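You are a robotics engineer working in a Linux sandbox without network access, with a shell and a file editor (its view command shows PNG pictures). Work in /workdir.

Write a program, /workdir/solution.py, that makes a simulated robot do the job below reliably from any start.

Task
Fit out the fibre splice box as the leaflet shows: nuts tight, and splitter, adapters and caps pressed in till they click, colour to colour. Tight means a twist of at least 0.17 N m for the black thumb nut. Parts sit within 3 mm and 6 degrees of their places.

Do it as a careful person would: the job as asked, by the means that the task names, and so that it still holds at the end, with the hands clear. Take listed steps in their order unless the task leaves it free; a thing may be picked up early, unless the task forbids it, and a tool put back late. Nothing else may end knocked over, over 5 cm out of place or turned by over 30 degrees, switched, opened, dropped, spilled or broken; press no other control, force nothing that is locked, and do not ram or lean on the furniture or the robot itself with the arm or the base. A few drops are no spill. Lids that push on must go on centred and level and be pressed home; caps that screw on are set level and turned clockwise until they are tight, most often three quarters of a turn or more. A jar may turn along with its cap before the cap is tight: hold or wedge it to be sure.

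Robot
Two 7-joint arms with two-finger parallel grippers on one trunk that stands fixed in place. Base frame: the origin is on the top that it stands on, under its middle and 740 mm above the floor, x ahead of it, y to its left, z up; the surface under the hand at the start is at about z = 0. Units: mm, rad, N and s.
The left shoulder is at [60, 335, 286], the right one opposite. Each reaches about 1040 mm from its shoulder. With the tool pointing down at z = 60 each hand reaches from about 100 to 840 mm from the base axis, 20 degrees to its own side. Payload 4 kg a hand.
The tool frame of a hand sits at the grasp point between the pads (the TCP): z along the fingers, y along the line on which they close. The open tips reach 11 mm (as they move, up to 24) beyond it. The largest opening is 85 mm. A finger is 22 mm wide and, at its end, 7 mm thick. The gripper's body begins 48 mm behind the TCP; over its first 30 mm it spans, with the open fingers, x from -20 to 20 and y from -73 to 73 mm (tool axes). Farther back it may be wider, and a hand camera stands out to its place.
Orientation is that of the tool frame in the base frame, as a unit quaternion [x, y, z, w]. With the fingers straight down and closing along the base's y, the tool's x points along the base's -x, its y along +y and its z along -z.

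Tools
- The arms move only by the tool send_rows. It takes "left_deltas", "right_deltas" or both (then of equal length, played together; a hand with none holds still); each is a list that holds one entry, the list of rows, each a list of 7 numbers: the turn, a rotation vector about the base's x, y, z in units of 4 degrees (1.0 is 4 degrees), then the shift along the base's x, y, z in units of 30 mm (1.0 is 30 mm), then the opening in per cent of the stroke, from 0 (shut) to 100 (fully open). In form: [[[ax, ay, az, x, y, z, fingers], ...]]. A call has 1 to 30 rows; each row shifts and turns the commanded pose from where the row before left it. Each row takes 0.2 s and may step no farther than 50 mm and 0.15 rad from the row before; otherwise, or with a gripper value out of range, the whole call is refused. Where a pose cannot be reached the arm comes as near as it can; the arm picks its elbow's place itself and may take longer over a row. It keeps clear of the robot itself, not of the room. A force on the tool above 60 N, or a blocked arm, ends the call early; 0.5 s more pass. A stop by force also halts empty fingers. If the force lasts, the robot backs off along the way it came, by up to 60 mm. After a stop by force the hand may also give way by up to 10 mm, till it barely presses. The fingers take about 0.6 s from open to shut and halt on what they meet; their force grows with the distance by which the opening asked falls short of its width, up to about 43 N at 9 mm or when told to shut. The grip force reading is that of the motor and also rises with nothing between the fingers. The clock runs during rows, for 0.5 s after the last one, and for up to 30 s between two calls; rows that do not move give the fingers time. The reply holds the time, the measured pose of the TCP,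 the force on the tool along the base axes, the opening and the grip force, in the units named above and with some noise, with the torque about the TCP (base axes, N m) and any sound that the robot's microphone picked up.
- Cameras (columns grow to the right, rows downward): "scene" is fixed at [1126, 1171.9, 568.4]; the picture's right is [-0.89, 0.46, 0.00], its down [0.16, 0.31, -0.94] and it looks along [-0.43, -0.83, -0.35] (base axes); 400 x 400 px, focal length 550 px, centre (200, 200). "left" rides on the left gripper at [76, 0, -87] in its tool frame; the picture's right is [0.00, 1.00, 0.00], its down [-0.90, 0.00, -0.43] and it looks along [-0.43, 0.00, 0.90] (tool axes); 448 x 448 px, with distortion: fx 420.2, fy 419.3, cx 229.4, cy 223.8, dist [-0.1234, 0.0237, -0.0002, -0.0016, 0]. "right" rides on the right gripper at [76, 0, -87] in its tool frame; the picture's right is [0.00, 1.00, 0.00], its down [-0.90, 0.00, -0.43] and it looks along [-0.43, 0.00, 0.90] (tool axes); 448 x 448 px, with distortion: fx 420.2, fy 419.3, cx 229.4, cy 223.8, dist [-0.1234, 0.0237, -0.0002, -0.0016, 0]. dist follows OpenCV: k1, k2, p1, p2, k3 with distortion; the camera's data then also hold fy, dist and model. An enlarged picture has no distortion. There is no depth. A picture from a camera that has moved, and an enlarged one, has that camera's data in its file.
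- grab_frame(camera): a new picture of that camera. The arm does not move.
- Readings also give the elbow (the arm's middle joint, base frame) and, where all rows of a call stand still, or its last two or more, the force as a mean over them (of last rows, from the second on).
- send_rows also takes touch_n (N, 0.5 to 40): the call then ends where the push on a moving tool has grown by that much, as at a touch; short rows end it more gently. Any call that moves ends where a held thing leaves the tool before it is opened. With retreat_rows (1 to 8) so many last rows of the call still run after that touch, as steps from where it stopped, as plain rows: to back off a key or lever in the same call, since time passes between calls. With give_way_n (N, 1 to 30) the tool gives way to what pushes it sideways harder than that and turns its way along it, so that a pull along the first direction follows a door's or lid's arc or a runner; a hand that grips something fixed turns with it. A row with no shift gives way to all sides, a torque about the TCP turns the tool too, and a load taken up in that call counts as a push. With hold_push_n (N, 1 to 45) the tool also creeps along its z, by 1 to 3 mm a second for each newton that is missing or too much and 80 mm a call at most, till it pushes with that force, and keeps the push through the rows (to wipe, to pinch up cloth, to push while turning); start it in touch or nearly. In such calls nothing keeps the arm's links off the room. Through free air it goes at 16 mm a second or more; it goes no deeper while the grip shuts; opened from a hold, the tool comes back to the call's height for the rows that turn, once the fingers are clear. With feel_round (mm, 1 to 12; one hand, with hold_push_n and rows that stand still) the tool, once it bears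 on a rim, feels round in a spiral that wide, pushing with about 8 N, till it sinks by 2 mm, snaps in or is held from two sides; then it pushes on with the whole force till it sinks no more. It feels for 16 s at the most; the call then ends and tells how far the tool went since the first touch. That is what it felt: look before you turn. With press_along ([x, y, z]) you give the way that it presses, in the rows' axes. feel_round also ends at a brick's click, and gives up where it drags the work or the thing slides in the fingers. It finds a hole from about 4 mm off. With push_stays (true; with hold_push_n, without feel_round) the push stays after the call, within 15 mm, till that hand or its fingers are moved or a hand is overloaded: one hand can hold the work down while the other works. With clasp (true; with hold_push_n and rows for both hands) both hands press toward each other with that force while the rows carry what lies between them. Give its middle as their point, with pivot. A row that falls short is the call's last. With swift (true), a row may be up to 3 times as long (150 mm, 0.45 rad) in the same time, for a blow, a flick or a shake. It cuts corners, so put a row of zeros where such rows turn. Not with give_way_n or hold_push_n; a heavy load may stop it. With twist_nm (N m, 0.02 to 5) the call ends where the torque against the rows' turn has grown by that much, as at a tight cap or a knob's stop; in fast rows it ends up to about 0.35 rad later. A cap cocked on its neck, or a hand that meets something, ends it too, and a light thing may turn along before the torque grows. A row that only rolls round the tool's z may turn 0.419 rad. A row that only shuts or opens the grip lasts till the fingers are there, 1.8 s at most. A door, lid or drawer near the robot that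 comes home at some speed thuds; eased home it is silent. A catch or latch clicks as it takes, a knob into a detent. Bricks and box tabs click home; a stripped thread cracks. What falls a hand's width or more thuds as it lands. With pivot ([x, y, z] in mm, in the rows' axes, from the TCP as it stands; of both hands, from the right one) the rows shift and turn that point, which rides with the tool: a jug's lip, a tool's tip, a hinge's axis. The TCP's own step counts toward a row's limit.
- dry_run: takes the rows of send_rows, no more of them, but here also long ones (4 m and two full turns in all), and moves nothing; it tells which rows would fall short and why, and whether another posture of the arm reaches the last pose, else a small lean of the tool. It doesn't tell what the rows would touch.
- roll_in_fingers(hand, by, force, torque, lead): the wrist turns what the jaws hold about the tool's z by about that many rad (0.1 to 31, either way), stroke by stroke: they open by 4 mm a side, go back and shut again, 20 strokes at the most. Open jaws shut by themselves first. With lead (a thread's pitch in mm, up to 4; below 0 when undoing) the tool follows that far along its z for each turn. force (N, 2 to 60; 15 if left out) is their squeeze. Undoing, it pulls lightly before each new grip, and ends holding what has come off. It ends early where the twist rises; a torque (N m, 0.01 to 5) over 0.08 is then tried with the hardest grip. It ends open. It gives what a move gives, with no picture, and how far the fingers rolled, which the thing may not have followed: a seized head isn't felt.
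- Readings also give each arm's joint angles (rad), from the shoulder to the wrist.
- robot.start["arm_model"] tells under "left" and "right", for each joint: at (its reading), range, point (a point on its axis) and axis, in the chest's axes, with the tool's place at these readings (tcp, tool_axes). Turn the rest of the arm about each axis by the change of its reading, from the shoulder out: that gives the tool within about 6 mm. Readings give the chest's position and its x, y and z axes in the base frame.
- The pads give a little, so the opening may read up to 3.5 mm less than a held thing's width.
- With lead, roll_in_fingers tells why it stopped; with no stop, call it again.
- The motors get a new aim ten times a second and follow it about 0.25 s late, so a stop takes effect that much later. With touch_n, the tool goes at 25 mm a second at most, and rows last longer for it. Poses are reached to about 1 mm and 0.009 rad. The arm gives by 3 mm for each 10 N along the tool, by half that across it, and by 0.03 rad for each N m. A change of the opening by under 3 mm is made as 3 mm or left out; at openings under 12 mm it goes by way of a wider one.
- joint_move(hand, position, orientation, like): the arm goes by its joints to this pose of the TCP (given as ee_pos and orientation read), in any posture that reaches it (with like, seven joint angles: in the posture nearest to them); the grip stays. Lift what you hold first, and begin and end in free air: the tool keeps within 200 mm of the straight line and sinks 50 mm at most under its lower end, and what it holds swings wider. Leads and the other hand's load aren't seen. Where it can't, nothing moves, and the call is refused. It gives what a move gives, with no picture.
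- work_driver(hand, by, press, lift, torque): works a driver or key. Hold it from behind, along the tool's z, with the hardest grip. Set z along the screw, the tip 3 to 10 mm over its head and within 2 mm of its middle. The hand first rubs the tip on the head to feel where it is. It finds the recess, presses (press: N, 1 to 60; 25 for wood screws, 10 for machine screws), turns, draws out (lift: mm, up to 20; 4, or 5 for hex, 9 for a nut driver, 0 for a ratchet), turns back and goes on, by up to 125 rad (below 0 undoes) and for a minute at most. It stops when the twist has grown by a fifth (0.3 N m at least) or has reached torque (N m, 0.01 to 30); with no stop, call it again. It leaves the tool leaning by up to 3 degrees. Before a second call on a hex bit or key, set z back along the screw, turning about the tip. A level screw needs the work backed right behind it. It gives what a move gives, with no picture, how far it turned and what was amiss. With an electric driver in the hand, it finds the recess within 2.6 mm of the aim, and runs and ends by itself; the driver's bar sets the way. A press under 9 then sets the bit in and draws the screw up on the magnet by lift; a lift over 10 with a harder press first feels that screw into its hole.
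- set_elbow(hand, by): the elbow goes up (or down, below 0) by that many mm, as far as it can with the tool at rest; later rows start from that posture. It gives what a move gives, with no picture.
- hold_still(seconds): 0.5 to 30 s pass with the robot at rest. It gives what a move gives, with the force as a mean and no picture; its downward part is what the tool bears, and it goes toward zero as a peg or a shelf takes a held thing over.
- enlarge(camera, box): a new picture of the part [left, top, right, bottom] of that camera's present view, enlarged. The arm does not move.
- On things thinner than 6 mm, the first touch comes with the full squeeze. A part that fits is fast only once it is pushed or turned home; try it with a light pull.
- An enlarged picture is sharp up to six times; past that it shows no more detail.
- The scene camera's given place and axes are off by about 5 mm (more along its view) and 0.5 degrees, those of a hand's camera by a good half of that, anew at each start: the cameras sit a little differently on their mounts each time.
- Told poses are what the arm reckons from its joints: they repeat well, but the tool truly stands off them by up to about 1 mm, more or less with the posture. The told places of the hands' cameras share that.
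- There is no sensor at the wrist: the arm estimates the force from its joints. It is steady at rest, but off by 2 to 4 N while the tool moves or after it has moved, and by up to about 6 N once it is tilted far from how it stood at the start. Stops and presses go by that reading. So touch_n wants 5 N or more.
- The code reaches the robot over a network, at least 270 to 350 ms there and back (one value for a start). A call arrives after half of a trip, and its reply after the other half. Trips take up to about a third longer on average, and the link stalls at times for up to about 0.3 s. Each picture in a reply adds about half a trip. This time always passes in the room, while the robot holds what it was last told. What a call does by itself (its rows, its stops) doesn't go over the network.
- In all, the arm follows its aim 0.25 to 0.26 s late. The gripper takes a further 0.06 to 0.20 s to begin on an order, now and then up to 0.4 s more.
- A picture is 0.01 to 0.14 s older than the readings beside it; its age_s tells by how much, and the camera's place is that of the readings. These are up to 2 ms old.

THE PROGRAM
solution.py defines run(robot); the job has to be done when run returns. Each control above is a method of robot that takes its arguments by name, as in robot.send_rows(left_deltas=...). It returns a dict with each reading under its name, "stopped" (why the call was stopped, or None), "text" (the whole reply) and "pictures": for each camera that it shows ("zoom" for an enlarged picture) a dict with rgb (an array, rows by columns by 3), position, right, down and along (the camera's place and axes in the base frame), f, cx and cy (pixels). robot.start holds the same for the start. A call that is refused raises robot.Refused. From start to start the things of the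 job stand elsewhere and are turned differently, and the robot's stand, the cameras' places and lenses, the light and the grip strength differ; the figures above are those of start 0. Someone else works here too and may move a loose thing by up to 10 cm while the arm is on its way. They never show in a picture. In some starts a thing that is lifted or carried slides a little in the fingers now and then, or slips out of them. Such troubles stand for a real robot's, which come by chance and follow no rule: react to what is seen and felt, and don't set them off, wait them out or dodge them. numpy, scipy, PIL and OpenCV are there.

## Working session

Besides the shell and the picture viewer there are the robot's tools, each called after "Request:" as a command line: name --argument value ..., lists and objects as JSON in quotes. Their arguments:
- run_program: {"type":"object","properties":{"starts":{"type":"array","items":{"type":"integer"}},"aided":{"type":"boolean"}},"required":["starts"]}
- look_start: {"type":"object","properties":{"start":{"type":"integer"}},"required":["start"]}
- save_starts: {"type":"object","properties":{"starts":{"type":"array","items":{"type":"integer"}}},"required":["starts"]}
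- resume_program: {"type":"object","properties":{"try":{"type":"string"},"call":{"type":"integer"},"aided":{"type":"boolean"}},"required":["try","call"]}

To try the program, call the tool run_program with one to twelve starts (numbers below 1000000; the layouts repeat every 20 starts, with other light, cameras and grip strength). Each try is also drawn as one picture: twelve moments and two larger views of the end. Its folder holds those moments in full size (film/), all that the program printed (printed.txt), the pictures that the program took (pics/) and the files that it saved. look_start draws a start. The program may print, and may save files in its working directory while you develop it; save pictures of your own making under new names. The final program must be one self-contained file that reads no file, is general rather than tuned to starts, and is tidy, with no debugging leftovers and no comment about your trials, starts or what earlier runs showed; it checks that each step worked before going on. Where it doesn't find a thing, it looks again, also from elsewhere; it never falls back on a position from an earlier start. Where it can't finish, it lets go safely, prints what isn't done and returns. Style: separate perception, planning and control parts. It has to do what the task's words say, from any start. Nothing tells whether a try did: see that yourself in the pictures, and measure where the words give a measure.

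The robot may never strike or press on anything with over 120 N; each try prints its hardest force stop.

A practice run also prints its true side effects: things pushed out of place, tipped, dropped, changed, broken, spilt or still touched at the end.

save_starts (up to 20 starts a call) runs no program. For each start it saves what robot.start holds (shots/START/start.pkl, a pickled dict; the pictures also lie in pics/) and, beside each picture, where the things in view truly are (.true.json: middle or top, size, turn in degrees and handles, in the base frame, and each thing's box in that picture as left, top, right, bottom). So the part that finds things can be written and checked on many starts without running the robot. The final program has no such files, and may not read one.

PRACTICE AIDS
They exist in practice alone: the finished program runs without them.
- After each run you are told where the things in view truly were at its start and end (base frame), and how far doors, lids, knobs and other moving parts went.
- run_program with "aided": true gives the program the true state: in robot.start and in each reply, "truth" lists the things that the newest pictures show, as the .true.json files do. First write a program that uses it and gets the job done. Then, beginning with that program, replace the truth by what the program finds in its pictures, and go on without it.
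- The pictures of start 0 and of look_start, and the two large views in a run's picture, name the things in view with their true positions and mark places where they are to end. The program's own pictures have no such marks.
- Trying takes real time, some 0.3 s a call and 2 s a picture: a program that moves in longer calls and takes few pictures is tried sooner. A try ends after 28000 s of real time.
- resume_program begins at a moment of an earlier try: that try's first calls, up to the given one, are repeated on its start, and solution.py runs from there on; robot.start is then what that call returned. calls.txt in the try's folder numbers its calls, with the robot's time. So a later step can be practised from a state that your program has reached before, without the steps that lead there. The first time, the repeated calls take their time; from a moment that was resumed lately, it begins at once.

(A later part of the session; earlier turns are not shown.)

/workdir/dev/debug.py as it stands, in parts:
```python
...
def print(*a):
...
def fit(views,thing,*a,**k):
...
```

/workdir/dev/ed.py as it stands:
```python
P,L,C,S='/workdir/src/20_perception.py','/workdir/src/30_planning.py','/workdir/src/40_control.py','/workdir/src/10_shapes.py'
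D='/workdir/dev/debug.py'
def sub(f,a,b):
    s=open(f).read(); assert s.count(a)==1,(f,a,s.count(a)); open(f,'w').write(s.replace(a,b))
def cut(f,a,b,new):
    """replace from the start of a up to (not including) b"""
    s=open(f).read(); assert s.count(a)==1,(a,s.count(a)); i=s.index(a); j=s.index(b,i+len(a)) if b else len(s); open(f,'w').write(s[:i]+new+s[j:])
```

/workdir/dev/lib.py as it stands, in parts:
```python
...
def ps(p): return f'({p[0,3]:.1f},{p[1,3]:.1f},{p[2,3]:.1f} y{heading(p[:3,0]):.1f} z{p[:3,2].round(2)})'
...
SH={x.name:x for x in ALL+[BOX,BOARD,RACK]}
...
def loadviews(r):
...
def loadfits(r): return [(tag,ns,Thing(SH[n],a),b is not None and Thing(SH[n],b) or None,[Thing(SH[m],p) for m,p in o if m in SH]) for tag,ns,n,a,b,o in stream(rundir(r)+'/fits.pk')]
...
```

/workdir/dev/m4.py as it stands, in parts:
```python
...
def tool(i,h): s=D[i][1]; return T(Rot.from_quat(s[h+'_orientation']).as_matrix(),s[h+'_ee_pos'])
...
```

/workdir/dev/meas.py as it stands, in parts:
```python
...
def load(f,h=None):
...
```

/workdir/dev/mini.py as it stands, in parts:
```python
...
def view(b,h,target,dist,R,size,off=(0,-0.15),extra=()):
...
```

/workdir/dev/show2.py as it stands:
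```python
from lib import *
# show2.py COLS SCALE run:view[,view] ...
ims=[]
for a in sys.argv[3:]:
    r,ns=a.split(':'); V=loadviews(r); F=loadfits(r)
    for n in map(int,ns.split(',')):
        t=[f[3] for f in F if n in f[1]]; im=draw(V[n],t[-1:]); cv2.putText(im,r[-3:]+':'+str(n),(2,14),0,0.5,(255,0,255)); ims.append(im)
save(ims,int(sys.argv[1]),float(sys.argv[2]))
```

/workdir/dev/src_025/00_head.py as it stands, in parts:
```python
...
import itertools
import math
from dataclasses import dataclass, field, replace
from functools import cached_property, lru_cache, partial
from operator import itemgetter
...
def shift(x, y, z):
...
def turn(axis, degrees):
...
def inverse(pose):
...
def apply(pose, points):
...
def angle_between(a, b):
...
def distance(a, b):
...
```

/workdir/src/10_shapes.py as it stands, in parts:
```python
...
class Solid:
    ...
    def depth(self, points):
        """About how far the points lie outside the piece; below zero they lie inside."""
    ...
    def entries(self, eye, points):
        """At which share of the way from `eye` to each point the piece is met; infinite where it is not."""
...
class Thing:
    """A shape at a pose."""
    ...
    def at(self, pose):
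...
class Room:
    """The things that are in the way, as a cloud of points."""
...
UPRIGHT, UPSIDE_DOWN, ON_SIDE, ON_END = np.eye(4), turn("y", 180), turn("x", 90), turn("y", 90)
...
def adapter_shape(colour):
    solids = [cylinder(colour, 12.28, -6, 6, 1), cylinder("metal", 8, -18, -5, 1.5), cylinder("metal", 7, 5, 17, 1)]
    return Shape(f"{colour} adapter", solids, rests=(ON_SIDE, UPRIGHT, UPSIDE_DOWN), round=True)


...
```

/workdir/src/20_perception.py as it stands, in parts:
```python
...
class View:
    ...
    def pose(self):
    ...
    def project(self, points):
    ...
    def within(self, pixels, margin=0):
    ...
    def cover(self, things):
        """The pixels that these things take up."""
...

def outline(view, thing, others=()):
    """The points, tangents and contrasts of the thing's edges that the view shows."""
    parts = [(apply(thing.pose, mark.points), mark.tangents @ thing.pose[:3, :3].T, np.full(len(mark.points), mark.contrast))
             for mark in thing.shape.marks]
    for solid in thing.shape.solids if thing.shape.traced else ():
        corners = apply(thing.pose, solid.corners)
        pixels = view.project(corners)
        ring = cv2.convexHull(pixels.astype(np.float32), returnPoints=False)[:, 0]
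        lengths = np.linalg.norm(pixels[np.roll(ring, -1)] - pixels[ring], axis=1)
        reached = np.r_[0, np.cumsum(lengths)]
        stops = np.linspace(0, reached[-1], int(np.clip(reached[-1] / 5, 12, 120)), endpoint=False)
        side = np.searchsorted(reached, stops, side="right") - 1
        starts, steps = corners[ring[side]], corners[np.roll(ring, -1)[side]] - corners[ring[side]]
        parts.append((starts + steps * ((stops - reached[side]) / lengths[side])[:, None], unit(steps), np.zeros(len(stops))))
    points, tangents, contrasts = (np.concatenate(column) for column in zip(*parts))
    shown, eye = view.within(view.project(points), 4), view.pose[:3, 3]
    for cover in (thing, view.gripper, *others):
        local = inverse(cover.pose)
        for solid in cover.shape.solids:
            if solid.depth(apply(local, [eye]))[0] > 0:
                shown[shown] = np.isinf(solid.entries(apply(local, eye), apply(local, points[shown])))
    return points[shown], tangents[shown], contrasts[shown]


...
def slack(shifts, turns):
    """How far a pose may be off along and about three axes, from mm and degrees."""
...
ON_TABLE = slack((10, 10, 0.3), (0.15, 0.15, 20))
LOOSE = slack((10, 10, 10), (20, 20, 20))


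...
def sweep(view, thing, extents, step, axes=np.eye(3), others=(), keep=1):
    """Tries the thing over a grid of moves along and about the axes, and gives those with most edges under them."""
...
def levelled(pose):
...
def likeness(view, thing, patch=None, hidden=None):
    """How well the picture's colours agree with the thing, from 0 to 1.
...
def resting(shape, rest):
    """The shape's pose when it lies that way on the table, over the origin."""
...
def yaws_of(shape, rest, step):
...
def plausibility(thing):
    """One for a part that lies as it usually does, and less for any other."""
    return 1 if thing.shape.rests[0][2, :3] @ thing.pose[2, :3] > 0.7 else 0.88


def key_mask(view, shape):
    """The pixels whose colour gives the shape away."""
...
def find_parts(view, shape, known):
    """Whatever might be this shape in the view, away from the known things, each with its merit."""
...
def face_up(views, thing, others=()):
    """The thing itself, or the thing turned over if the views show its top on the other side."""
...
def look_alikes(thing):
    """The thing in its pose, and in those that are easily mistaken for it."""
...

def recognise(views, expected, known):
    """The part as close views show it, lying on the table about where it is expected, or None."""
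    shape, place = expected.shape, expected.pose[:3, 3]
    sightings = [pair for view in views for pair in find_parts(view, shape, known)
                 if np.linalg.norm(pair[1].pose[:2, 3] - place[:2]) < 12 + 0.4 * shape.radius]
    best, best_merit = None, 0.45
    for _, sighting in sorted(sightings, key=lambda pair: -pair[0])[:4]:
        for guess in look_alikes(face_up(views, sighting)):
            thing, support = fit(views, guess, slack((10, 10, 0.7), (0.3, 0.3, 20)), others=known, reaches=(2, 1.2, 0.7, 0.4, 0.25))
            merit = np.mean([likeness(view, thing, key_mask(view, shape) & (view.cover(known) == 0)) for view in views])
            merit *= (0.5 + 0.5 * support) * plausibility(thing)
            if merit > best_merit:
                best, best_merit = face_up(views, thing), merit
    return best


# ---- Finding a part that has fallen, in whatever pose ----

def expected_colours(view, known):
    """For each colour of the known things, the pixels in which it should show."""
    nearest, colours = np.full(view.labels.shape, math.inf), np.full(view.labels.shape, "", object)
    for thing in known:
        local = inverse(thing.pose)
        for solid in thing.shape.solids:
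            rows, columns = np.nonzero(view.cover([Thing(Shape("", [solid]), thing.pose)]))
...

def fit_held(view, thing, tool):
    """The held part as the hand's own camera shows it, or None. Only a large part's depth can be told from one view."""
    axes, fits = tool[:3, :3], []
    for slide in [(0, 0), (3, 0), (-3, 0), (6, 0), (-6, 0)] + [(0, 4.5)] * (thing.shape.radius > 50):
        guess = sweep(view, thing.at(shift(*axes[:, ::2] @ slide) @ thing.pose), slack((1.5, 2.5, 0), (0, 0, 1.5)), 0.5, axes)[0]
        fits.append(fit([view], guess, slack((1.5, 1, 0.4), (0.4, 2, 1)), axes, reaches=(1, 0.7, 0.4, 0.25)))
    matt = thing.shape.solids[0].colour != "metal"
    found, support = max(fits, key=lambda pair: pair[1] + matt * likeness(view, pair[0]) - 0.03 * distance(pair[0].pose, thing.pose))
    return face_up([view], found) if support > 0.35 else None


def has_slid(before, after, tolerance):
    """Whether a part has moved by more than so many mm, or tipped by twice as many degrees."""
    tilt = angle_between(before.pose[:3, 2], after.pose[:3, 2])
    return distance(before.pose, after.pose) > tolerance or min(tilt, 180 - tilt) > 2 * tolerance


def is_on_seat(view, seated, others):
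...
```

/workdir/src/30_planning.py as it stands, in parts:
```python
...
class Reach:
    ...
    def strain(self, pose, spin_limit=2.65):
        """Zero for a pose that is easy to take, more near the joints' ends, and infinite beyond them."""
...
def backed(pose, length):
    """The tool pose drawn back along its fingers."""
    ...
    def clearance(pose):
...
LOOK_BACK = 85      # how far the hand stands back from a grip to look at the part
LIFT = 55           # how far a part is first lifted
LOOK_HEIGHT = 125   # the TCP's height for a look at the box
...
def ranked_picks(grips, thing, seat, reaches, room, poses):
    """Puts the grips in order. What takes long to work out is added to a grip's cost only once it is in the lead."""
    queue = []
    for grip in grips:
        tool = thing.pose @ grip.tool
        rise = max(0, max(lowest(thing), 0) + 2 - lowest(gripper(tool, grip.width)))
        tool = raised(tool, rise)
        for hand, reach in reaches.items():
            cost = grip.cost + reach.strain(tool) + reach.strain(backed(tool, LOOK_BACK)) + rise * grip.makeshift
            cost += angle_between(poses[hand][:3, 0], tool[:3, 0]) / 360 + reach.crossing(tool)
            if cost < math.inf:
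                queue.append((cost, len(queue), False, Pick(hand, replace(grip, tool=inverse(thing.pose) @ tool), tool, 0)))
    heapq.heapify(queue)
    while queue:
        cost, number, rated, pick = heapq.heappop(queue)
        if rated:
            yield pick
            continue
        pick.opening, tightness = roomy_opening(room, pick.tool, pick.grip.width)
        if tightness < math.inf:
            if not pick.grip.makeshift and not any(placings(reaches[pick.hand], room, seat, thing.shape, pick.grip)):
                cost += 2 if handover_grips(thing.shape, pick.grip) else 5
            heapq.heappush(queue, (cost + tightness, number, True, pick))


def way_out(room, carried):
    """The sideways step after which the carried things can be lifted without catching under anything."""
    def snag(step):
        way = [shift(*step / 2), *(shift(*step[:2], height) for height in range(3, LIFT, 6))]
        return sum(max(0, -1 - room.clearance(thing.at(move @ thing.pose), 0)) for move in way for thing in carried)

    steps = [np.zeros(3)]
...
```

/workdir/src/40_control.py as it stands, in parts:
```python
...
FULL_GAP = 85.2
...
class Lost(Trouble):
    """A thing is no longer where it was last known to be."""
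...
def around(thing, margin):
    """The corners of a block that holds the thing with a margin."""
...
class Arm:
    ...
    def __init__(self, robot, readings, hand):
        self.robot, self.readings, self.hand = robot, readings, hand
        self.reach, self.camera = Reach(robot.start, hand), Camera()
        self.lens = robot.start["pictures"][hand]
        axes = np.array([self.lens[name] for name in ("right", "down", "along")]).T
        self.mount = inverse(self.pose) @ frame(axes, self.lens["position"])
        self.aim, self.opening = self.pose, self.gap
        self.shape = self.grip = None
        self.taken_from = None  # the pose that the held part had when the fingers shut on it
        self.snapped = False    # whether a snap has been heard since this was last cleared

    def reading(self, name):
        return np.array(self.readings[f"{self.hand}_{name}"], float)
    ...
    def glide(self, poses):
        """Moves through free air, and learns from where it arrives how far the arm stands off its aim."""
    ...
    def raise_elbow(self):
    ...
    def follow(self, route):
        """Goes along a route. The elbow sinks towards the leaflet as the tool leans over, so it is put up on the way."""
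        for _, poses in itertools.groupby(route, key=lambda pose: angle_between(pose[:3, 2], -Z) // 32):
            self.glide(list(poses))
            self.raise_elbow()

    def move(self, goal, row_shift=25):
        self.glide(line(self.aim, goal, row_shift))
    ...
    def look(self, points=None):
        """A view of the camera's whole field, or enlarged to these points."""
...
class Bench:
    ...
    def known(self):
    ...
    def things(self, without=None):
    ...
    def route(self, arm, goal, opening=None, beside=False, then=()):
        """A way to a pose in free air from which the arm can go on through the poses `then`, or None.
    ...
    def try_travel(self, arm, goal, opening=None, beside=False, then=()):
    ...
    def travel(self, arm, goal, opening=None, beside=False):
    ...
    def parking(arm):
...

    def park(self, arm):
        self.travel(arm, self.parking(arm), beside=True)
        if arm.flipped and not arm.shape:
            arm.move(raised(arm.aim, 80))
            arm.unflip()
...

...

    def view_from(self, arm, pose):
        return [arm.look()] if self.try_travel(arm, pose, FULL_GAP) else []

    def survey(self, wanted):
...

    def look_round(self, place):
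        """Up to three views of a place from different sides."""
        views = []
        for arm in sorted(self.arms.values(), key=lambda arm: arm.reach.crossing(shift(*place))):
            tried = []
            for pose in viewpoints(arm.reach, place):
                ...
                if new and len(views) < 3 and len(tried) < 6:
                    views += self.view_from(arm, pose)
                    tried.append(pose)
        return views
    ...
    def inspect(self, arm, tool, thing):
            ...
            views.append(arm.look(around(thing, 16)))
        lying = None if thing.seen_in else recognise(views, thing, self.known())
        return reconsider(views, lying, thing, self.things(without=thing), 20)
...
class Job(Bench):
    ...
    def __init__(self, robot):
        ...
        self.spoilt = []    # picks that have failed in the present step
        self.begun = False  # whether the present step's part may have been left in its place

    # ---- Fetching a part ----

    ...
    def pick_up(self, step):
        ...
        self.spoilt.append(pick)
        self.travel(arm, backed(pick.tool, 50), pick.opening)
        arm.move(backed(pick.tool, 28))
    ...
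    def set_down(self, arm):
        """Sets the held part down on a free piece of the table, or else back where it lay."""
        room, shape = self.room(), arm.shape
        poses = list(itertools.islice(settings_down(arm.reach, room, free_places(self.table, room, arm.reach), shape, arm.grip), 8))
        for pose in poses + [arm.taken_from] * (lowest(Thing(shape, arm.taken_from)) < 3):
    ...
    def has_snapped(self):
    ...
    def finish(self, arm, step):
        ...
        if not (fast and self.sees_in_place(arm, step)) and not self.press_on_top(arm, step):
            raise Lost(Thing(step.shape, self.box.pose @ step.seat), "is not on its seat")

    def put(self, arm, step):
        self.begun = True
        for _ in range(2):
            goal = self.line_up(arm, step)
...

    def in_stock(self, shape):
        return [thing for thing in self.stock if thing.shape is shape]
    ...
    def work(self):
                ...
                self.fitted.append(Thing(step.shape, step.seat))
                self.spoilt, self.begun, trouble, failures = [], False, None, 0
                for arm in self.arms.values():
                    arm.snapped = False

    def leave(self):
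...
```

```bash
cd /workdir/dev && cat > t28.py <<'E'
from lib import *
import lib
C=pickle.load(open('rec.pk','rb')); part=int(sys.argv[1]); mode=sys.argv[2]
sel=[k for k,c in enumerate(C) if c['centre'][2]<19 and (c['dropped'] if mode=='d' else not c['dropped'])] if mode in 'dn' else list(map(int,mode.split(',')))
sel=sel[len(sel)*part//2:len(sel)*(part+1)//2] if part<2 else sel
run=None; S=[]; t0=time.time()
for k in sel:
    c=C[k]
    if c['run']!=run: run=c['run']; V=loadviews(run)
    views=[V[n] for n in c['ns']]; o=[Thing(SH[n],p) for n,p in c['others']]; sh=SH[c['name']]
    r=recognise(views,Thing(sh,c['pose']),o)
    if r is None: print(k,run,c['ns'],c['name'],'None',c['centre'],c['tilt']); continue
    s=fit(views,r,slack((1,1,0.7),(0.3,0.3,1)),others=o,reaches=(0.4,0.25))[1]; tilt=angle_between(r.pose[:3,2],Z)
    e=min(abs(tilt-c['tilt']),abs(180-tilt-c['tilt']) if sh.reversible else 999); d=np.linalg.norm(r.pose[:2,3]-c['centre'][:2]); S.append(s)
    if e>8 or s<0.6 or d>2: print(k,run,c['ns'],c['name'],ps(r.pose),c['centre'],c['tilt'],f'support {s:.2f} tilt err {e:.0f} d {d:.1f} clear {Room(o).clearance(r):.0f}',flush=True)
print(len(S),np.percentile(S,(5,25,50)),(time.time()-t0)/len(sel))
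E
export OMP_NUM_THREADS=1 OPENBLAS_NUM_THREADS=1; python3 t28.py 0 d > /tmp/a0 & python3 t28.py 1 d > /tmp/a1; wait; cat /tmp/a0 /tmp/a1
```

```text
44 023_start68 [705, 708] grommet None [508.0, 171.0, 16.0] 90
82 023_start69 [1245, 1248] red cap None [384.0, 100.0, 15.0] 0
106 023_start70 [962, 965] green cap None [511.0, -88.0, 16.0] 90
107 023_start70 [1002, 1005] green cap None [511.0, -88.0, 16.0] 90
108 023_start70 [1020, 1023] green cap None [511.0, -88.0, 16.0] 90
149 023_start75 [645, 648] grommet None [490.0, -96.0, 14.0] 90
150 023_start75 [697, 700] grommet None [490.0, -96.0, 14.0] 90
151 023_start75 [715, 718] grommet None [490.0, -96.0, 14.0] 90
152 023_start75 [724, 727] grommet None [490.0, -96.0, 14.0] 90
163 023_start75 [1127, 1130] red cap None [492.0, 68.0, 18.0] 28
168 023_start75 [1340, 1343] yellow cap None [462.0, 156.0, 10.0] 90
178 023_start78 [558, 561] grommet None [499.0, -184.0, 18.0] 90
179 023_start78 [596, 599] grommet None [499.0, -184.0, 18.0] 90
180 023_start78 [614, 617] grommet None [499.0, -184.0, 18.0] 90
181 023_start78 [623, 626] grommet None [499.0, -184.0, 18.0] 90
194 023_start78 [1085, 1088] green cap None [561.0, 9.0, 16.0] 90
195 023_start78 [1137, 1140] green cap None [561.0, 9.0, 16.0] 90
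196 023_start78 [1155, 1158] green cap None [561.0, 9.0, 16.0] 90
212 023_start82 [579, 582] blue adapter None [359.0, -146.0, 18.0] 90
213 023_start82 [631, 634] blue adapter None [359.0, -146.0, 18.0] 90
214 023_start82 [649, 652] blue adapter None [359.0, -146.0, 18.0] 90
248 025_start60 [653, 656] blue adapter None [496.0, 343.0, 12.0] 90
75 [0.68 0.76 0.83] 0.6867409047392226
393 025_start75 [835, 838] yellow adapter (601.1,9.4,12.2 y-50.1 z[-0.77 -0.64  0.  ]) [599.0, 7.0, 13.0] 70 support 0.32 tilt err 20 d 3.2 clear 9
394 025_start75 [844, 847] yellow adapter (600.9,8.8,11.9 y-41.4 z[-0.66 -0.75  0.  ]) [599.0, 7.0, 13.0] 70 support 0.31 tilt err 20 d 2.6 clear 10
421 025_start78 [1364, 1367] red cap (446.4,-299.0,9.9 y-101.4 z[-0.98  0.2  -0.  ]) [447.0, -299.0, 10.0] 90 support 0.35 tilt err 0 d 0.6 clear 20
451 025_start85 [182, 185] cover (407.6,-239.8,16.4 y-97.4 z[-0.54  0.07 -0.84]) [404.0, -239.0, 11.0] 148 support 0.98 tilt err 1 d 3.6 clear 20
464 027_start13 [639, 642] green adapter (329.7,183.2,12.4 y-13.4 z[-0.23 -0.97 -0.  ]) [330.0, 186.0, 13.0] 70 support 0.32 tilt err 20 d 2.8 clear 20
500 027_start163 [527, 530] grommet (619.4,155.3,8.0 y47.3 z[-0.03  1.    0.  ]) [620.0, 156.0, 10.0] 103 support 0.52 tilt err 13 d 1.0 clear -2
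501 027_start163 [534, 537] grommet (620.7,157.0,8.7 y136.7 z[0.07 1.   0.  ]) [620.0, 156.0, 10.0] 103 support 0.52 tilt err 13 d 1.2 clear -2
504 027_start163 [670, 673] blue adapter (562.2,227.8,12.0 y-154.2 z[-0.44  0.9  -0.  ]) [562.0, 227.0, 13.0] 70 support 0.40 tilt err 20 d 0.9 clear 12
508 027_start163 [1061, 1064] red adapter None [437.0, 429.0, 12.0] 90
592 027_start168 [465, 468] grommet (478.2,107.4,12.9 y145.2 z[ 0. -0.  1.]) [478.0, 107.0, 12.0] 90 support 0.54 tilt err 90 d 0.4 clear 4
610 027_start170 [495, 498] splitter (371.1,39.8,9.2 y30.7 z[ 0. -0.  1.]) [372.0, 39.0, 10.0] 0 support 0.55 tilt err 0 d 1.2 clear 20
614 027_start170 [612, 615] blue adapter (266.2,327.3,13.2 y-163.1 z[-0.29  0.96 -0.  ]) [267.0, 327.0, 13.0] 70 support 0.31 tilt err 20 d 0.8 clear 20
623 027_start170 [969, 972] red cap (531.3,143.9,8.3 y10.0 z[-0.  0.  1.]) [532.0, 145.0, 10.0] 89 support 0.33 tilt err 89 d 1.4 clear 4
624 027_start170 [1061, 1064] red cap (368.3,79.0,10.6 y-117.2 z[-0.89  0.46  0.  ]) [369.0, 79.0, 10.0] 90 support 0.40 tilt err 0 d 0.7 clear 20
626 027_start170 [1079, 1082] red cap (368.2,78.6,10.2 y-116.8 z[-0.89  0.45 -0.  ]) [369.0, 79.0, 10.0] 90 support 0.40 tilt err 0 d 0.9 clear 20
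655 027_start176 [202, 206] cover None [295.0, -75.0, 11.0] 148
656 027_start176 [275, 278] cover None [290.0, -75.0, 9.0] 180
657 027_start176 [295, 298] cover None [290.0, -75.0, 9.0] 180
658 027_start176 [349, 352] cover None [290.0, -75.0, 9.0] 180
685 027_start179 [475, 478] blue adapter (410.9,94.5,12.4 y156.6 z[0.4  0.92 0.  ]) [411.0, 95.0, 13.0] 70 support 0.49 tilt err 20 d 0.5 clear 7
686 027_start179 [485, 488] blue adapter (410.6,94.5,12.2 y-28.3 z[-0.47 -0.88  0.  ]) [411.0, 95.0, 13.0] 70 support 0.46 tilt err 20 d 0.7 clear 8
687 027_start179 [494, 497] blue adapter (410.9,94.8,12.3 y155.6 z[ 0.41  0.91 -0.  ]) [411.0, 95.0, 13.0] 70 support 0.45 tilt err 20 d 0.2 clear 8
688 027_start179 [503, 506] blue adapter (410.4,94.7,11.7 y-29.6 z[-0.49 -0.87  0.  ]) [411.0, 95.0, 13.0] 70 support 0.40 tilt err 20 d 0.7 clear 8
92 [0.34 0.73 0.88] 0.8027790526753849
```

```bash
cd /workdir && cp -r src dev/src_027 && cd dev && python3 - <<'E'
from ed import *
sub(S,'rests=(ON_SIDE, UPRIGHT, UPSIDE_DOWN), round=True)','rests=(ON_SIDE, turn("x", 70), UPRIGHT, UPSIDE_DOWN), round=True)')
sub(P,'@ thing.pose[2, :3] > 0.7 else 0.88','@ thing.pose[2, :3] > 0.97 else 0.88')
cut(P,'def recognise(','# ---- Finding a part that has fallen','''def recognise(views, expected, known):
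    """The part as close views show it, lying on the table about where it is expected, or None."""
    shape, place = expected.shape, expected.pose[:3, 3]
    masks = [key_mask(view, shape) & (view.cover(known) == 0) for view in views]

    def rated(guess):
        thing, support = fit(views, guess, slack((10, 10, 0.7), (0.3, 0.3, 20)), others=known, reaches=(2, 1.2, 0.7, 0.4, 0.25))
        agreement = np.mean([likeness(view, thing, mask) for view, mask in zip(views, masks)])
        return agreement * (0.5 + 0.5 * support) * plausibility(thing), support, thing

    sightings = [pair for view in views for pair in find_parts(view, shape, known)
                 if np.linalg.norm(pair[1].pose[:2, 3] - place[:2]) < 12 + 0.4 * shape.radius]
    found = [rated(guess) for _, sighting in sorted(sightings, key=itemgetter(0))[-4:] for guess in look_alikes(face_up(views, sighting))]
    if not found:
        return None
    _, support, thing = max(found, key=itemgetter(0))
    if support < 0.62:      # the colours may have told the wrong turn
        found += [rated(Thing(shape, levelled(thing.pose) @ turn("z", yaw) @ resting(shape, rest)))
                  for rest in shape.rests for yaw in yaws_of(shape, rest, 15)]
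    merit, _, thing = max(found, key=itemgetter(0))
    return face_up(views, thing) if merit > 0.45 else None


''')
E
cat > t11.py <<'E'
from lib import *
# regression of recognise against what the runs found
n=0; t0=time.time()
for r in sys.argv[1:]:
    V=loadviews(r); F=loadfits(r)
    for tag,ns,a,b,o in F:
        if tag=='rec':
            t=time.time(); c=recognise([V[n] for n in ns],b or a,o); t=time.time()-t; n+=1
            if (c is None)!=(b is None) or c and (distance(b.pose,c.pose)>0.7 or angle_between(b.pose[:3,2],c.pose[:3,2])>3) or t>4:
                print(r,ns,a.shape.name,b and ps(b.pose),c and ps(c.pose),round(t),flush=True)
print(n,(time.time()-t0)/n)
E
export OMP_NUM_THREADS=1 OPENBLAS_NUM_THREADS=1; python3 t28.py 0 d > /tmp/a0 & python3 t28.py 1 d > /tmp/a1; wait; cat /tmp/a0 /tmp/a1 | grep -v "^[0-9]* 023.*None"
```

```text
248 025_start60 [653, 656] blue adapter None [496.0, 343.0, 12.0] 90
76 [0.68 0.76 0.83] 0.9973758151850749
451 025_start85 [182, 185] cover (407.6,-239.8,16.4 y-97.4 z[-0.54  0.07 -0.84]) [404.0, -239.0, 11.0] 148 support 0.98 tilt err 1 d 3.6 clear 20
500 027_start163 [527, 530] grommet (619.4,155.3,8.0 y47.3 z[-0.03  1.    0.  ]) [620.0, 156.0, 10.0] 103 support 0.52 tilt err 13 d 1.0 clear -2
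501 027_start163 [534, 537] grommet (620.2,156.9,8.3 y176.0 z[-0.02 -1.   -0.  ]) [620.0, 156.0, 10.0] 103 support 0.48 tilt err 13 d 0.9 clear -2
508 027_start163 [1061, 1064] red adapter None [437.0, 429.0, 12.0] 90
592 027_start168 [465, 468] grommet (478.2,107.4,12.9 y145.2 z[ 0. -0.  1.]) [478.0, 107.0, 12.0] 90 support 0.54 tilt err 90 d 0.4 clear 4
610 027_start170 [495, 498] splitter (371.1,39.8,9.2 y30.7 z[ 0. -0.  1.]) [372.0, 39.0, 10.0] 0 support 0.55 tilt err 0 d 1.2 clear 20
655 027_start176 [202, 206] cover None [295.0, -75.0, 11.0] 148
656 027_start176 [275, 278] cover None [290.0, -75.0, 9.0] 180
657 027_start176 [295, 298] cover None [290.0, -75.0, 9.0] 180
658 027_start176 [349, 352] cover None [290.0, -75.0, 9.0] 180
92 [0.63 0.83 0.89] 1.3292226742223365
```

```bash
cd /workdir && python3 dev/show2.py 4 0.75 027_start168:465,468 025_start60:653,656 027_start163:1061,1064,527,530; cd dev; export OMP_NUM_THREADS=1 OPENBLAS_NUM_THREADS=1; R=($(ls ../runs | grep "^024\|^027")); python3 t11.py ${R[@]:0:12} > /tmp/a0 & python3 t11.py ${R[@]:12} > /tmp/a1; wait; cat /tmp/a0 /tmp/a1
```

```text
024_start100 [267, 270] splitter (448.6,-185.3,6.1 y-171.0 z[-0.16  0.99 -0.  ]) (448.6,-185.3,6.1 y-170.9 z[-0.16  0.99 -0.  ]) 5
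024_start102 [309, 312] splitter (664.5,166.3,5.8 y4.2 z[ 0.07 -1.   -0.01]) (664.4,166.3,5.8 y4.1 z[ 0.07 -1.   -0.  ]) 4
024_start102 [351, 354] splitter (351.6,-297.6,9.6 y30.0 z[ 0. -0.  1.]) (350.8,-297.8,9.0 y29.9 z[ 0. -0.  1.]) 5
024_start105 [392, 395] splitter (346.8,89.2,6.2 y-73.2 z[-0.96 -0.29 -0.  ]) (346.8,89.2,6.2 y-73.2 z[-0.96 -0.29 -0.  ]) 4
024_start107 [312, 315] splitter (638.5,-131.3,6.6 y79.8 z[ 0.98 -0.18 -0.  ]) (638.5,-131.5,6.7 y79.8 z[ 0.98 -0.18 -0.  ]) 4
024_start111 [308, 311] splitter (649.2,-42.8,6.2 y166.3 z[ 0.24  0.97 -0.  ]) (649.3,-43.2,6.4 y167.2 z[0.22 0.98 0.  ]) 4
024_start114 [273, 276] splitter (650.2,264.2,6.6 y-128.8 z[-0.78  0.63 -0.  ]) (650.2,264.2,6.6 y-128.8 z[-0.78  0.63 -0.  ]) 5
024_start114 [319, 322] splitter (480.4,13.8,8.7 y72.8 z[ 0.96 -0.3   0.  ]) None 0
024_start114 [378, 381] splitter (487.0,26.1,15.7 y72.7 z[ 0.95 -0.3   0.  ]) None 0
024_start116 [273, 276] splitter (654.1,239.2,6.4 y-76.6 z[-0.97 -0.23 -0.  ]) (654.2,239.3,6.2 y-76.4 z[-0.97 -0.23 -0.  ]) 5
024_start119 [68, 71] blue cassette (272.6,-301.5,5.3 y40.9 z[-0. -0.  1.]) (272.6,-301.5,5.3 y40.9 z[-0. -0.  1.]) 6
024_start119 [125, 128] green cassette (307.8,-393.8,5.7 y56.0 z[-0. -0.  1.]) (307.8,-393.8,5.7 y56.0 z[-0. -0.  1.]) 7
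024_start122 [68, 71] blue cassette (263.1,-302.2,6.0 y42.9 z[-0. -0.  1.]) (263.1,-302.2,5.9 y42.8 z[ 0. -0.  1.]) 6
024_start122 [130, 133] green cassette (336.8,-367.8,6.3 y47.6 z[-0. -0.  1.]) (336.8,-367.9,6.1 y47.7 z[-0. -0.  1.]) 7
024_start125 [326, 329] splitter (346.6,89.1,6.2 y-73.2 z[-0.96 -0.29 -0.  ]) (346.6,89.1,6.2 y-73.2 z[-0.96 -0.29 -0.  ]) 4
024_start139 [69, 72] blue cassette (272.1,-301.3,5.9 y41.0 z[-0. -0.  1.]) (272.1,-301.3,5.9 y41.0 z[-0. -0.  1.]) 6
237 1.2795134164110016
027_start13 [444, 447] splitter (465.6,-208.7,9.3 y-101.1 z[-0.  0. -1.]) (465.6,-208.7,9.4 y78.9 z[-0. -0. -1.]) 5
027_start13 [639, 642] green adapter (329.7,183.2,12.4 y-13.5 z[-0.23 -0.97 -0.  ]) (330.1,185.5,12.9 y169.4 z[0.17 0.92 0.34]) 1
027_start163 [527, 530] grommet (619.4,155.2,8.1 y60.1 z[-0.03  1.    0.  ]) (619.4,155.3,8.0 y47.3 z[-0.03  1.    0.  ]) 6
027_start163 [534, 537] grommet (620.6,156.8,9.0 y99.4 z[0.06 1.   0.  ]) (620.2,156.9,8.3 y176.0 z[-0.02 -1.   -0.  ]) 6
027_start163 [670, 673] blue adapter (562.2,227.8,12.1 y-154.2 z[-0.44  0.9  -0.  ]) (562.4,227.5,12.7 y-152.4 z[-0.44  0.83  0.34]) 1
027_start163 [1061, 1064] red adapter None None 5
027_start164 [412, 415] splitter (660.8,86.8,5.9 y-127.2 z[-0.8   0.61 -0.  ]) (660.8,86.8,5.9 y-127.3 z[-0.8   0.61 -0.  ]) 4
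027_start164 [474, 477] splitter (371.0,259.5,9.1 y164.4 z[-0.  0.  1.]) (370.6,259.9,9.2 y165.0 z[0. 0. 1.]) 4
027_start166 [509, 512] splitter (608.5,266.7,6.3 y0.1 z[ 0. -1. -0.]) (608.5,266.7,6.3 y0.1 z[ 0. -1. -0.]) 5
027_start167 [573, 576] splitter (636.6,-131.7,6.1 y79.6 z[ 0.98 -0.18 -0.  ]) (636.6,-131.7,6.1 y79.6 z[ 0.98 -0.18 -0.  ]) 4
027_start167 [602, 605] splitter (645.6,-174.7,6.3 y-133.4 z[-0.73  0.69 -0.  ]) (645.6,-174.7,6.3 y-133.4 z[-0.73  0.69 -0.  ]) 4
027_start168 [330, 333] splitter (673.9,199.4,6.3 y83.3 z[ 0.99 -0.12  0.  ]) (673.9,199.9,6.0 y82.8 z[ 0.99 -0.13 -0.  ]) 5
027_start168 [355, 358] splitter (675.1,280.4,6.4 y81.1 z[ 0.99 -0.16 -0.  ]) (675.1,280.4,6.4 y81.1 z[ 0.99 -0.16  0.  ]) 5
027_start168 [465, 468] grommet (478.2,107.4,13.0 y145.2 z[ 0. -0.  1.]) (478.2,107.4,12.9 y145.2 z[ 0. -0.  1.]) 6
027_start170 [423, 426] splitter (376.1,53.8,6.3 y-136.7 z[-0.69  0.73 -0.  ]) (376.1,53.8,6.3 y-136.7 z[-0.69  0.73 -0.  ]) 5
027_start170 [495, 498] splitter (371.2,39.8,9.4 y30.7 z[ 0. -0.  1.]) (371.1,39.8,9.2 y30.7 z[ 0. -0.  1.]) 6
027_start170 [612, 615] blue adapter (266.1,327.5,12.9 y-160.4 z[-0.33  0.94 -0.  ]) (266.3,326.3,13.0 y20.4 z[ 0.33 -0.88  0.34]) 1
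027_start170 [969, 972] red cap (531.2,144.0,8.5 y-4.2 z[-0.  0.  1.]) (531.1,144.3,10.2 y10.3 z[ 0.18 -0.98 -0.  ]) 2
027_start170 [1061, 1064] red cap (368.3,79.0,10.5 y-116.5 z[-0.89  0.45  0.  ]) (368.5,78.5,10.3 y157.4 z[ 0.38  0.92 -0.  ]) 2
027_start170 [1079, 1082] red cap (368.2,78.6,10.2 y-116.7 z[-0.89  0.45  0.  ]) (368.4,78.5,10.6 y157.3 z[ 0.39  0.92 -0.  ]) 2
027_start171 [299, 302] splitter (651.4,-44.1,6.3 y169.1 z[0.19 0.98 0.  ]) (651.4,-44.1,6.3 y169.0 z[0.19 0.98 0.  ]) 4
027_start176 [168, 171] cover (284.0,-345.1,1.6 y105.5 z[ 0. -0.  1.]) (284.0,-345.1,1.6 y105.5 z[ 0. -0.  1.]) 5
027_start177 [559, 562] splitter (581.1,242.0,5.9 y-125.3 z[-0.82  0.58 -0.  ]) (581.1,242.0,6.0 y-125.3 z[-0.82  0.58  0.  ]) 4
027_start179 [70, 73] blue cassette (271.6,-301.1,5.6 y41.1 z[-0. -0.  1.]) (271.6,-301.1,5.6 y41.1 z[-0. -0.  1.]) 6
027_start179 [131, 134] green cassette (307.3,-393.1,6.2 y56.3 z[-0. -0.  1.]) (307.3,-393.1,6.2 y56.3 z[-0. -0.  1.]) 7
027_start179 [279, 282] splitter (704.7,-25.0,5.9 y-166.7 z[-0.23  0.97 -0.  ]) (704.7,-25.0,5.9 y-166.7 z[-0.23  0.97 -0.  ]) 5
027_start179 [475, 478] blue adapter (410.9,94.6,12.3 y156.6 z[0.4  0.92 0.  ]) (411.0,94.8,12.5 y148.3 z[0.49 0.8  0.34]) 1
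027_start179 [485, 488] blue adapter (410.5,94.2,12.1 y149.3 z[ 0.51  0.86 -0.  ]) (410.9,94.7,13.0 y148.2 z[0.49 0.8  0.34]) 1
027_start179 [494, 497] blue adapter (410.8,94.8,12.3 y155.7 z[ 0.41  0.91 -0.  ]) (411.3,94.8,13.0 y148.0 z[0.5  0.8  0.34]) 1
027_start179 [503, 506] blue adapter (410.4,94.6,11.7 y-29.6 z[-0.49 -0.87  0.  ]) (410.9,95.0,13.3 y148.4 z[0.49 0.8  0.34]) 1
300 1.330391565958659
```

View /workdir/pics/z.png

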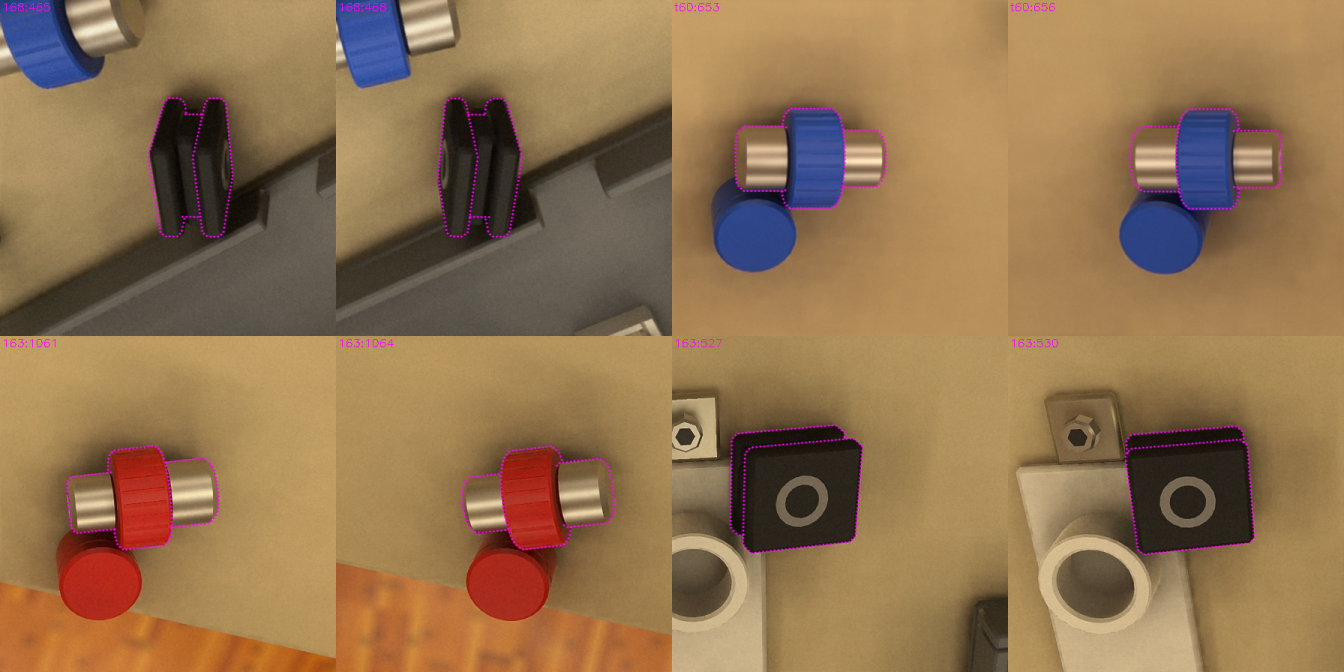

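```bash
cd /workdir/dev && python3 - <<'E'
from ed import *
H='/workdir/src/00_head.py'
sub(H,'import math\n','import math\nfrom collections import deque\n')
# perception
sub(P,'''def outline(view, thing, others=()):''','''def in_sight(eye, points, covers):
    """Which of the points can be seen from `eye` past these things."""
    shown = np.ones(len(points), bool)
    for cover in covers:
        local = inverse(cover.pose)
        for solid in cover.shape.solids:
            if solid.depth(apply(local, [eye]))[0] > 0:
                shown[shown] = np.isinf(solid.entries(apply(local, eye), apply(local, points[shown])))
    return shown


def outline(view, thing, others=()):''')
cut(P,'    shown, eye = view.within(view.project(points), 4), view.pose[:3, 3]','    return points[shown], tangents[shown]','''    shown = view.within(view.project(points), 4) & in_sight(view.pose[:3, 3], points, (thing, view.gripper, *others))
''')
sub(P,'LOOSE = slack((10, 10, 10), (20, 20, 20))\n','')
cut(P,'def fit_held(','def has_slid','''def fit_held(view, thing, tool):
    """The held part as the hand's own camera shows it, or None. Only a large part's depth can be told from one view."""
    axes, matt = tool[:3, :3], thing.shape.solids[0].colour != "metal"

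    def fitted(guess):
        return fit([view], guess, slack((1.5, 1, 0.4), (0.4, 2, 1)), axes, reaches=(1, 0.7, 0.4, 0.25))

    slides = [(0, 0), (3, 0), (-3, 0), (6, 0), (-6, 0)] + [(0, 4.5)] * (thing.shape.radius > 50)
    guesses = [thing.at(shift(*axes[:, ::2] @ slide) @ thing.pose) for slide in slides]
    fits = [fitted(sweep(view, guess, slack((1.5, 2.5, 0), (0, 0, 1.5)), 0.5, axes)[0]) for guess in guesses]
    found, support = max(fits, key=lambda pair: pair[1] + matt * likeness(view, pair[0]) - 0.03 * distance(pair[0].pose, thing.pose))
    if thing.shape.kind == "adapter" and support < 0.07 + fitted(found.at(found.pose @ UPSIDE_DOWN))[1]:
        return None     # its two ends cannot be told apart
    return face_up([view], found) if support > 0.35 else None


''')
# planning
sub(L,'''        if tightness < math.inf:
            if not pick''','''        if tightness + reaches[pick.hand].strain(backed(pick.tool, NEAR)) < math.inf:
            if not pick''')
sub(L,'''LIFT = 55 ''','''NEAR = 50           # how far back it starts to go straight in
LIFT = 55 ''')
sub(C,'self.travel(arm, backed(pick.tool, 50), pick.opening)','self.travel(arm, backed(pick.tool, NEAR), pick.opening)')
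sub(L,'''    def snag(step):
        way = [shift(*step / 2), *(shift(*step[:2], height) for height in range(3, LIFT, 6))]
        return sum(max(0, -1 - room.clearance(thing.at(move @ thing.pose), 0)) for move in way for thing in carried)
''','''    margins = {thing: room.clearance(thing, 0) - 1 for thing in carried}

    def snag(step):
        way = [shift(*step / 2), *(shift(*step[:2], height) for height in range(3, LIFT, 6))]
        return sum(max(0, margins[thing] - room.clearance(thing.at(move @ thing.pose), 0)) for move in way for thing in carried)
''')
# control
sub(C,'''        self.snapped = False    # whether a snap has been heard since this was last cleared
''','''        self.snapped = False    # whether a snap has been heard since this was last cleared
        self.trail = deque(maxlen=5)    # the ends of its last routes
''')
sub(C,'''            self.glide(list(poses))
            self.raise_elbow()
''','''            self.glide(list(poses))
            self.raise_elbow()
        self.trail.append(route[-1])
''')
sub(C,'''    def park(self, arm):
''','''    def back_out(self, arm):
        """Takes a hand that is hemmed in back along the way it came, until it has a way on to its parking place."""
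        trail = list(arm.trail)
        while trail and not self.route(arm, self.parking(arm), beside=True):
            self.try_travel(arm, trail.pop(), beside=True)

    def park(self, arm):
        self.back_out(arm)
''')
sub(C,'''        room, shape = self.room(), arm.shape
''','''        self.back_out(arm)
        room, shape = self.room(), arm.shape
''')
sub(C,'''    def view_from(self, arm, pose):
        return [arm.look()] if self.try_travel(arm, pose, FULL_GAP) else []
''','''    def view_from(self, arm, pose, thing=None):
        """A list with the view from a pose, enlarged to the thing if one is given. It is empty if there is no such view."""
        if thing and in_sight((pose @ arm.mount)[:3, 3], apply(thing.pose, thing.shape.corners), self.known()).mean() < 0.3:
            return []
        return [arm.look(thing and around(thing, 16))] if self.try_travel(arm, pose, FULL_GAP) else []
''')
sub(C,'def look_round(self, place):','def look_round(self, place, thing=None):')
sub(C,'''                    views += self.view_from(arm, pose)
''','''                    views += self.view_from(arm, pose, thing)
''')
cut(C,'''        views = []
        for aside in sorted((35, -35)''','        lying = None if thing.seen_in','''        behind = backed(tool, LOOK_BACK)
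        sides = sorted((behind @ shift(0, aside, 0) for aside in (35, -35)), key=partial(distance, arm.pose))
        views = [view for pose in sides for view in self.view_from(arm, pose, thing)]
        views = views or self.view_from(arm, behind, thing) or self.look_round(thing.pose[:3, 3], thing)
''')
sub(C,'''            raise Lost(Thing(step.shape, self.box.pose @ step.seat), "is not on its seat")
''','''            raise Lost(Thing(step.shape, self.box.pose @ step.seat), "is not on its seat")
        if step.fixing == "press" and not self.has_snapped():
            self.begun = False
            raise Lost(Thing(step.shape, self.box.pose @ step.seat), "did not click")
''')
sub(C,'''            return
        self.begun = False
''','''            return
        self.start_over()
''')
sub(C,'''                self.spoilt, self.begun, trouble, failures = [], False, None, 0
                for arm in self.arms.values():
                    arm.snapped = False
''','''                self.spoilt, self.begun, trouble, failures = [], False, None, 0
''')
sub(C,'''    def in_stock(self, shape):''','''    def start_over(self):
        self.begun = False
        for arm in self.arms.values():
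            arm.snapped = False

    def in_stock(self, shape):''')
E
grep -n "way_out" t*.py | head; cat t25.py | head -40; cat x_sub.py; cat build.sh
```

```text
t19.py:8:    print(n,t.shape.name,apply(inverse(box.pose),p[:3,3]).round(),k and f"{'MAKESHIFT' if k.grip.makeshift else ''} w{k.grip.width} play{k.opening-k.grip.width:.1f} cost{k.grip.cost:.1f} slant{angle_between(k.tool[:3,2],-Z):.0f} out{way_out(room,[t,gripper(k.tool,k.grip.width)]).round()}",f'{time.time()-t0:.0f}s')
# plan the whole job on every layout from the first survey of a saved run
import os; os.environ['OMP_NUM_THREADS']=os.environ['OPENBLAS_NUM_THREADS']='1'
from lib import *
from multiprocessing import Pool
runs={}
for d in sorted(glob.glob('/workdir/runs/019_*')+glob.glob('/workdir/runs/02[0-5]_*')):
    if glob.glob(d+'/stock??.pk') and os.path.exists(d+'/views.pk'): runs[int(d.split('start')[-1])%20]=os.path.basename(d)
def one(s):
    r=runs[s]; st=[Thing(SH[n],p) for n,p in pickle.load(open(sorted(glob.glob(rundir(r)+'/stock??.pk'))[0],'rb'))]; start=pickle.load(open(f'../shots/{s}/start.pkl','rb'))
    R={h:Reach(start,h) for h in HANDS}; box=[t for t in st if t.shape is BOX][0]; poses={h:fingers_down(460,400*R[h].side,300,90*R[h].side) for h in HANDS}
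    tm=TableMap(list(loadviews(r).values())[:10]); o=[]; t0=time.time()
    for step in leaflet():
        c=[t for t in st if t.shape is step.shape and not hasattr(t,'done')]
        if not c: o.append('missing'); continue
        t=c[0]; st.remove(t); room=Room(st); seat=box.pose@step.seat
        pk=next(picks(t,seat,R,room,poses),None)
        if pk is None: o.append(f'{t.shape.name} NOPICK {ps(t.pose)}')
        else:
            lean=angle_between(pk.tool[:3,2],-Z); d=''
            if next(placings(R[pk.hand],room,seat,t.shape,pk.grip),None) is None:
                hg=handover_grips(t.shape,pk.grip); pl=meeting_places(tm,room,R[pk.hand]); oh=HANDS[1-HANDS.index(pk.hand)]
                if hg:
                    hp=next(handover_poses(R[pk.hand],R[oh],room,pl,pk.grip,hg[0]),None)
                    d='H' if hp is not None and next(placings(R[oh],room,seat,t.shape,hg[0]),None) else 'H-FAIL'
                    if hp is not None and hp[2,3]>120: d+=str(hp[:3,3])
                else: d='R' if next(settings_down(R[pk.hand],room,free_places(tm,room,R[pk.hand]),t.shape,pk.grip),None) is not None else 'R-FAIL'
            if lean>5 or d not in('','H') or pk.opening-pk.grip.width<10 or pk.grip.cost>0.4: o.append(f'{t.shape.kind} {pk.hand[0]} L{lean:.0f} w{pk.grip.width} p{pk.opening-pk.grip.width} {d}')
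        n=Thing(t.shape,seat); n.done=1; st.append(n)
    return s,round(time.time()-t0),o
with Pool(2) as p:
    for x in p.imap(one,sorted(runs)): print(*x)
def _run(robot):
    job = Job(robot)
    job.survey()
    for step in job.steps[7:]:
        print(step.shape.name)
        try: job.put(job.fetch(step), step)
        except Trouble as e:
            print('TROUBLE',e); break
#!/bin/bash
cd /workdir
if [ "$1" = final ]; then cat src/*.py > solution.py; else cat src/*.py dev/debug.py $1 > solution.py; fi
python3 -c "import ast;ast.parse(open('solution.py').read())" && wc -l solution.py
```

```bash
cd /workdir/dev && cat t19.py; export OMP_NUM_THREADS=1 OPENBLAS_NUM_THREADS=1; sed 's#/workdir/src/#/workdir/dev/src_027/#' lib.py > lib_old.py; sed 's/from lib import/from lib_old import/' t19.py > /tmp/t19o.py; cp /tmp/t19o.py t19o.py; timeout 550 python3 t19.py > /tmp/a0 & timeout 550 python3 t19o.py > /tmp/a1; wait; diff <(sed 's/ [0-9]*s$//' /tmp/a0) <(sed 's/ [0-9]*s$//' /tmp/a1); wc -l /tmp/a0; grep -v "out\[0. 0. 0.\]" /tmp/a0
```

```text
from lib import *
st=pickle.load(open('/workdir/shots/0/start.pkl','rb')); R={h:Reach(st,h) for h in HANDS}
for n in list(map(int,sys.argv[1:])) or sorted(int(f.split('/')[-1][:-3]) for f in glob.glob('found/*.pk')):
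    p=pickle.load(open(f'found/{n}.pk','rb'))
    if p is None: continue
    c=case(n); t=Thing(c['shape'],p); room=Room(c['others']); box=c['others'][0]; step=[s for s in leaflet() if s.shape is t.shape][-1]; t0=time.time()
    k=next(picks(t,box.pose@step.seat,R,room,{h:fingers_down(0,0,0,0) for h in HANDS}),None)
    print(n,t.shape.name,apply(inverse(box.pose),p[:3,3]).round(),k and f"{'MAKESHIFT' if k.grip.makeshift else ''} w{k.grip.width} play{k.opening-k.grip.width:.1f} cost{k.grip.cost:.1f} slant{angle_between(k.tool[:3,2],-Z):.0f} out{way_out(room,[t,gripper(k.tool,k.grip.width)]).round()}",f'{time.time()-t0:.0f}s')
10c10
< 32 cover [ 56. 113.  13.]  w12 play14.0 cost0.0 slant26 out[0. 0. 0.]
---
> 32 cover [ 56. 113.  13.]  w12 play14.0 cost0.0 slant26 out[-3. -5.  0.]
16c16
< 58 cover [-52. 118.  13.]  w50 play14.0 cost2.0 slant23 out[0. 0. 0.]
---
> 58 cover [-52. 118.  13.]  w50 play14.0 cost2.0 slant23 out[6. 0. 0.]
20c20
< 66 grommet [ 53. -14.  21.]  w15 play7.0 cost3.8 slant13 out[0. 0. 0.]
---
> 66 grommet [ 53. -14.  21.]  w15 play7.0 cost3.8 slant13 out[-0. -6.  0.]
37 /tmp/a0
```

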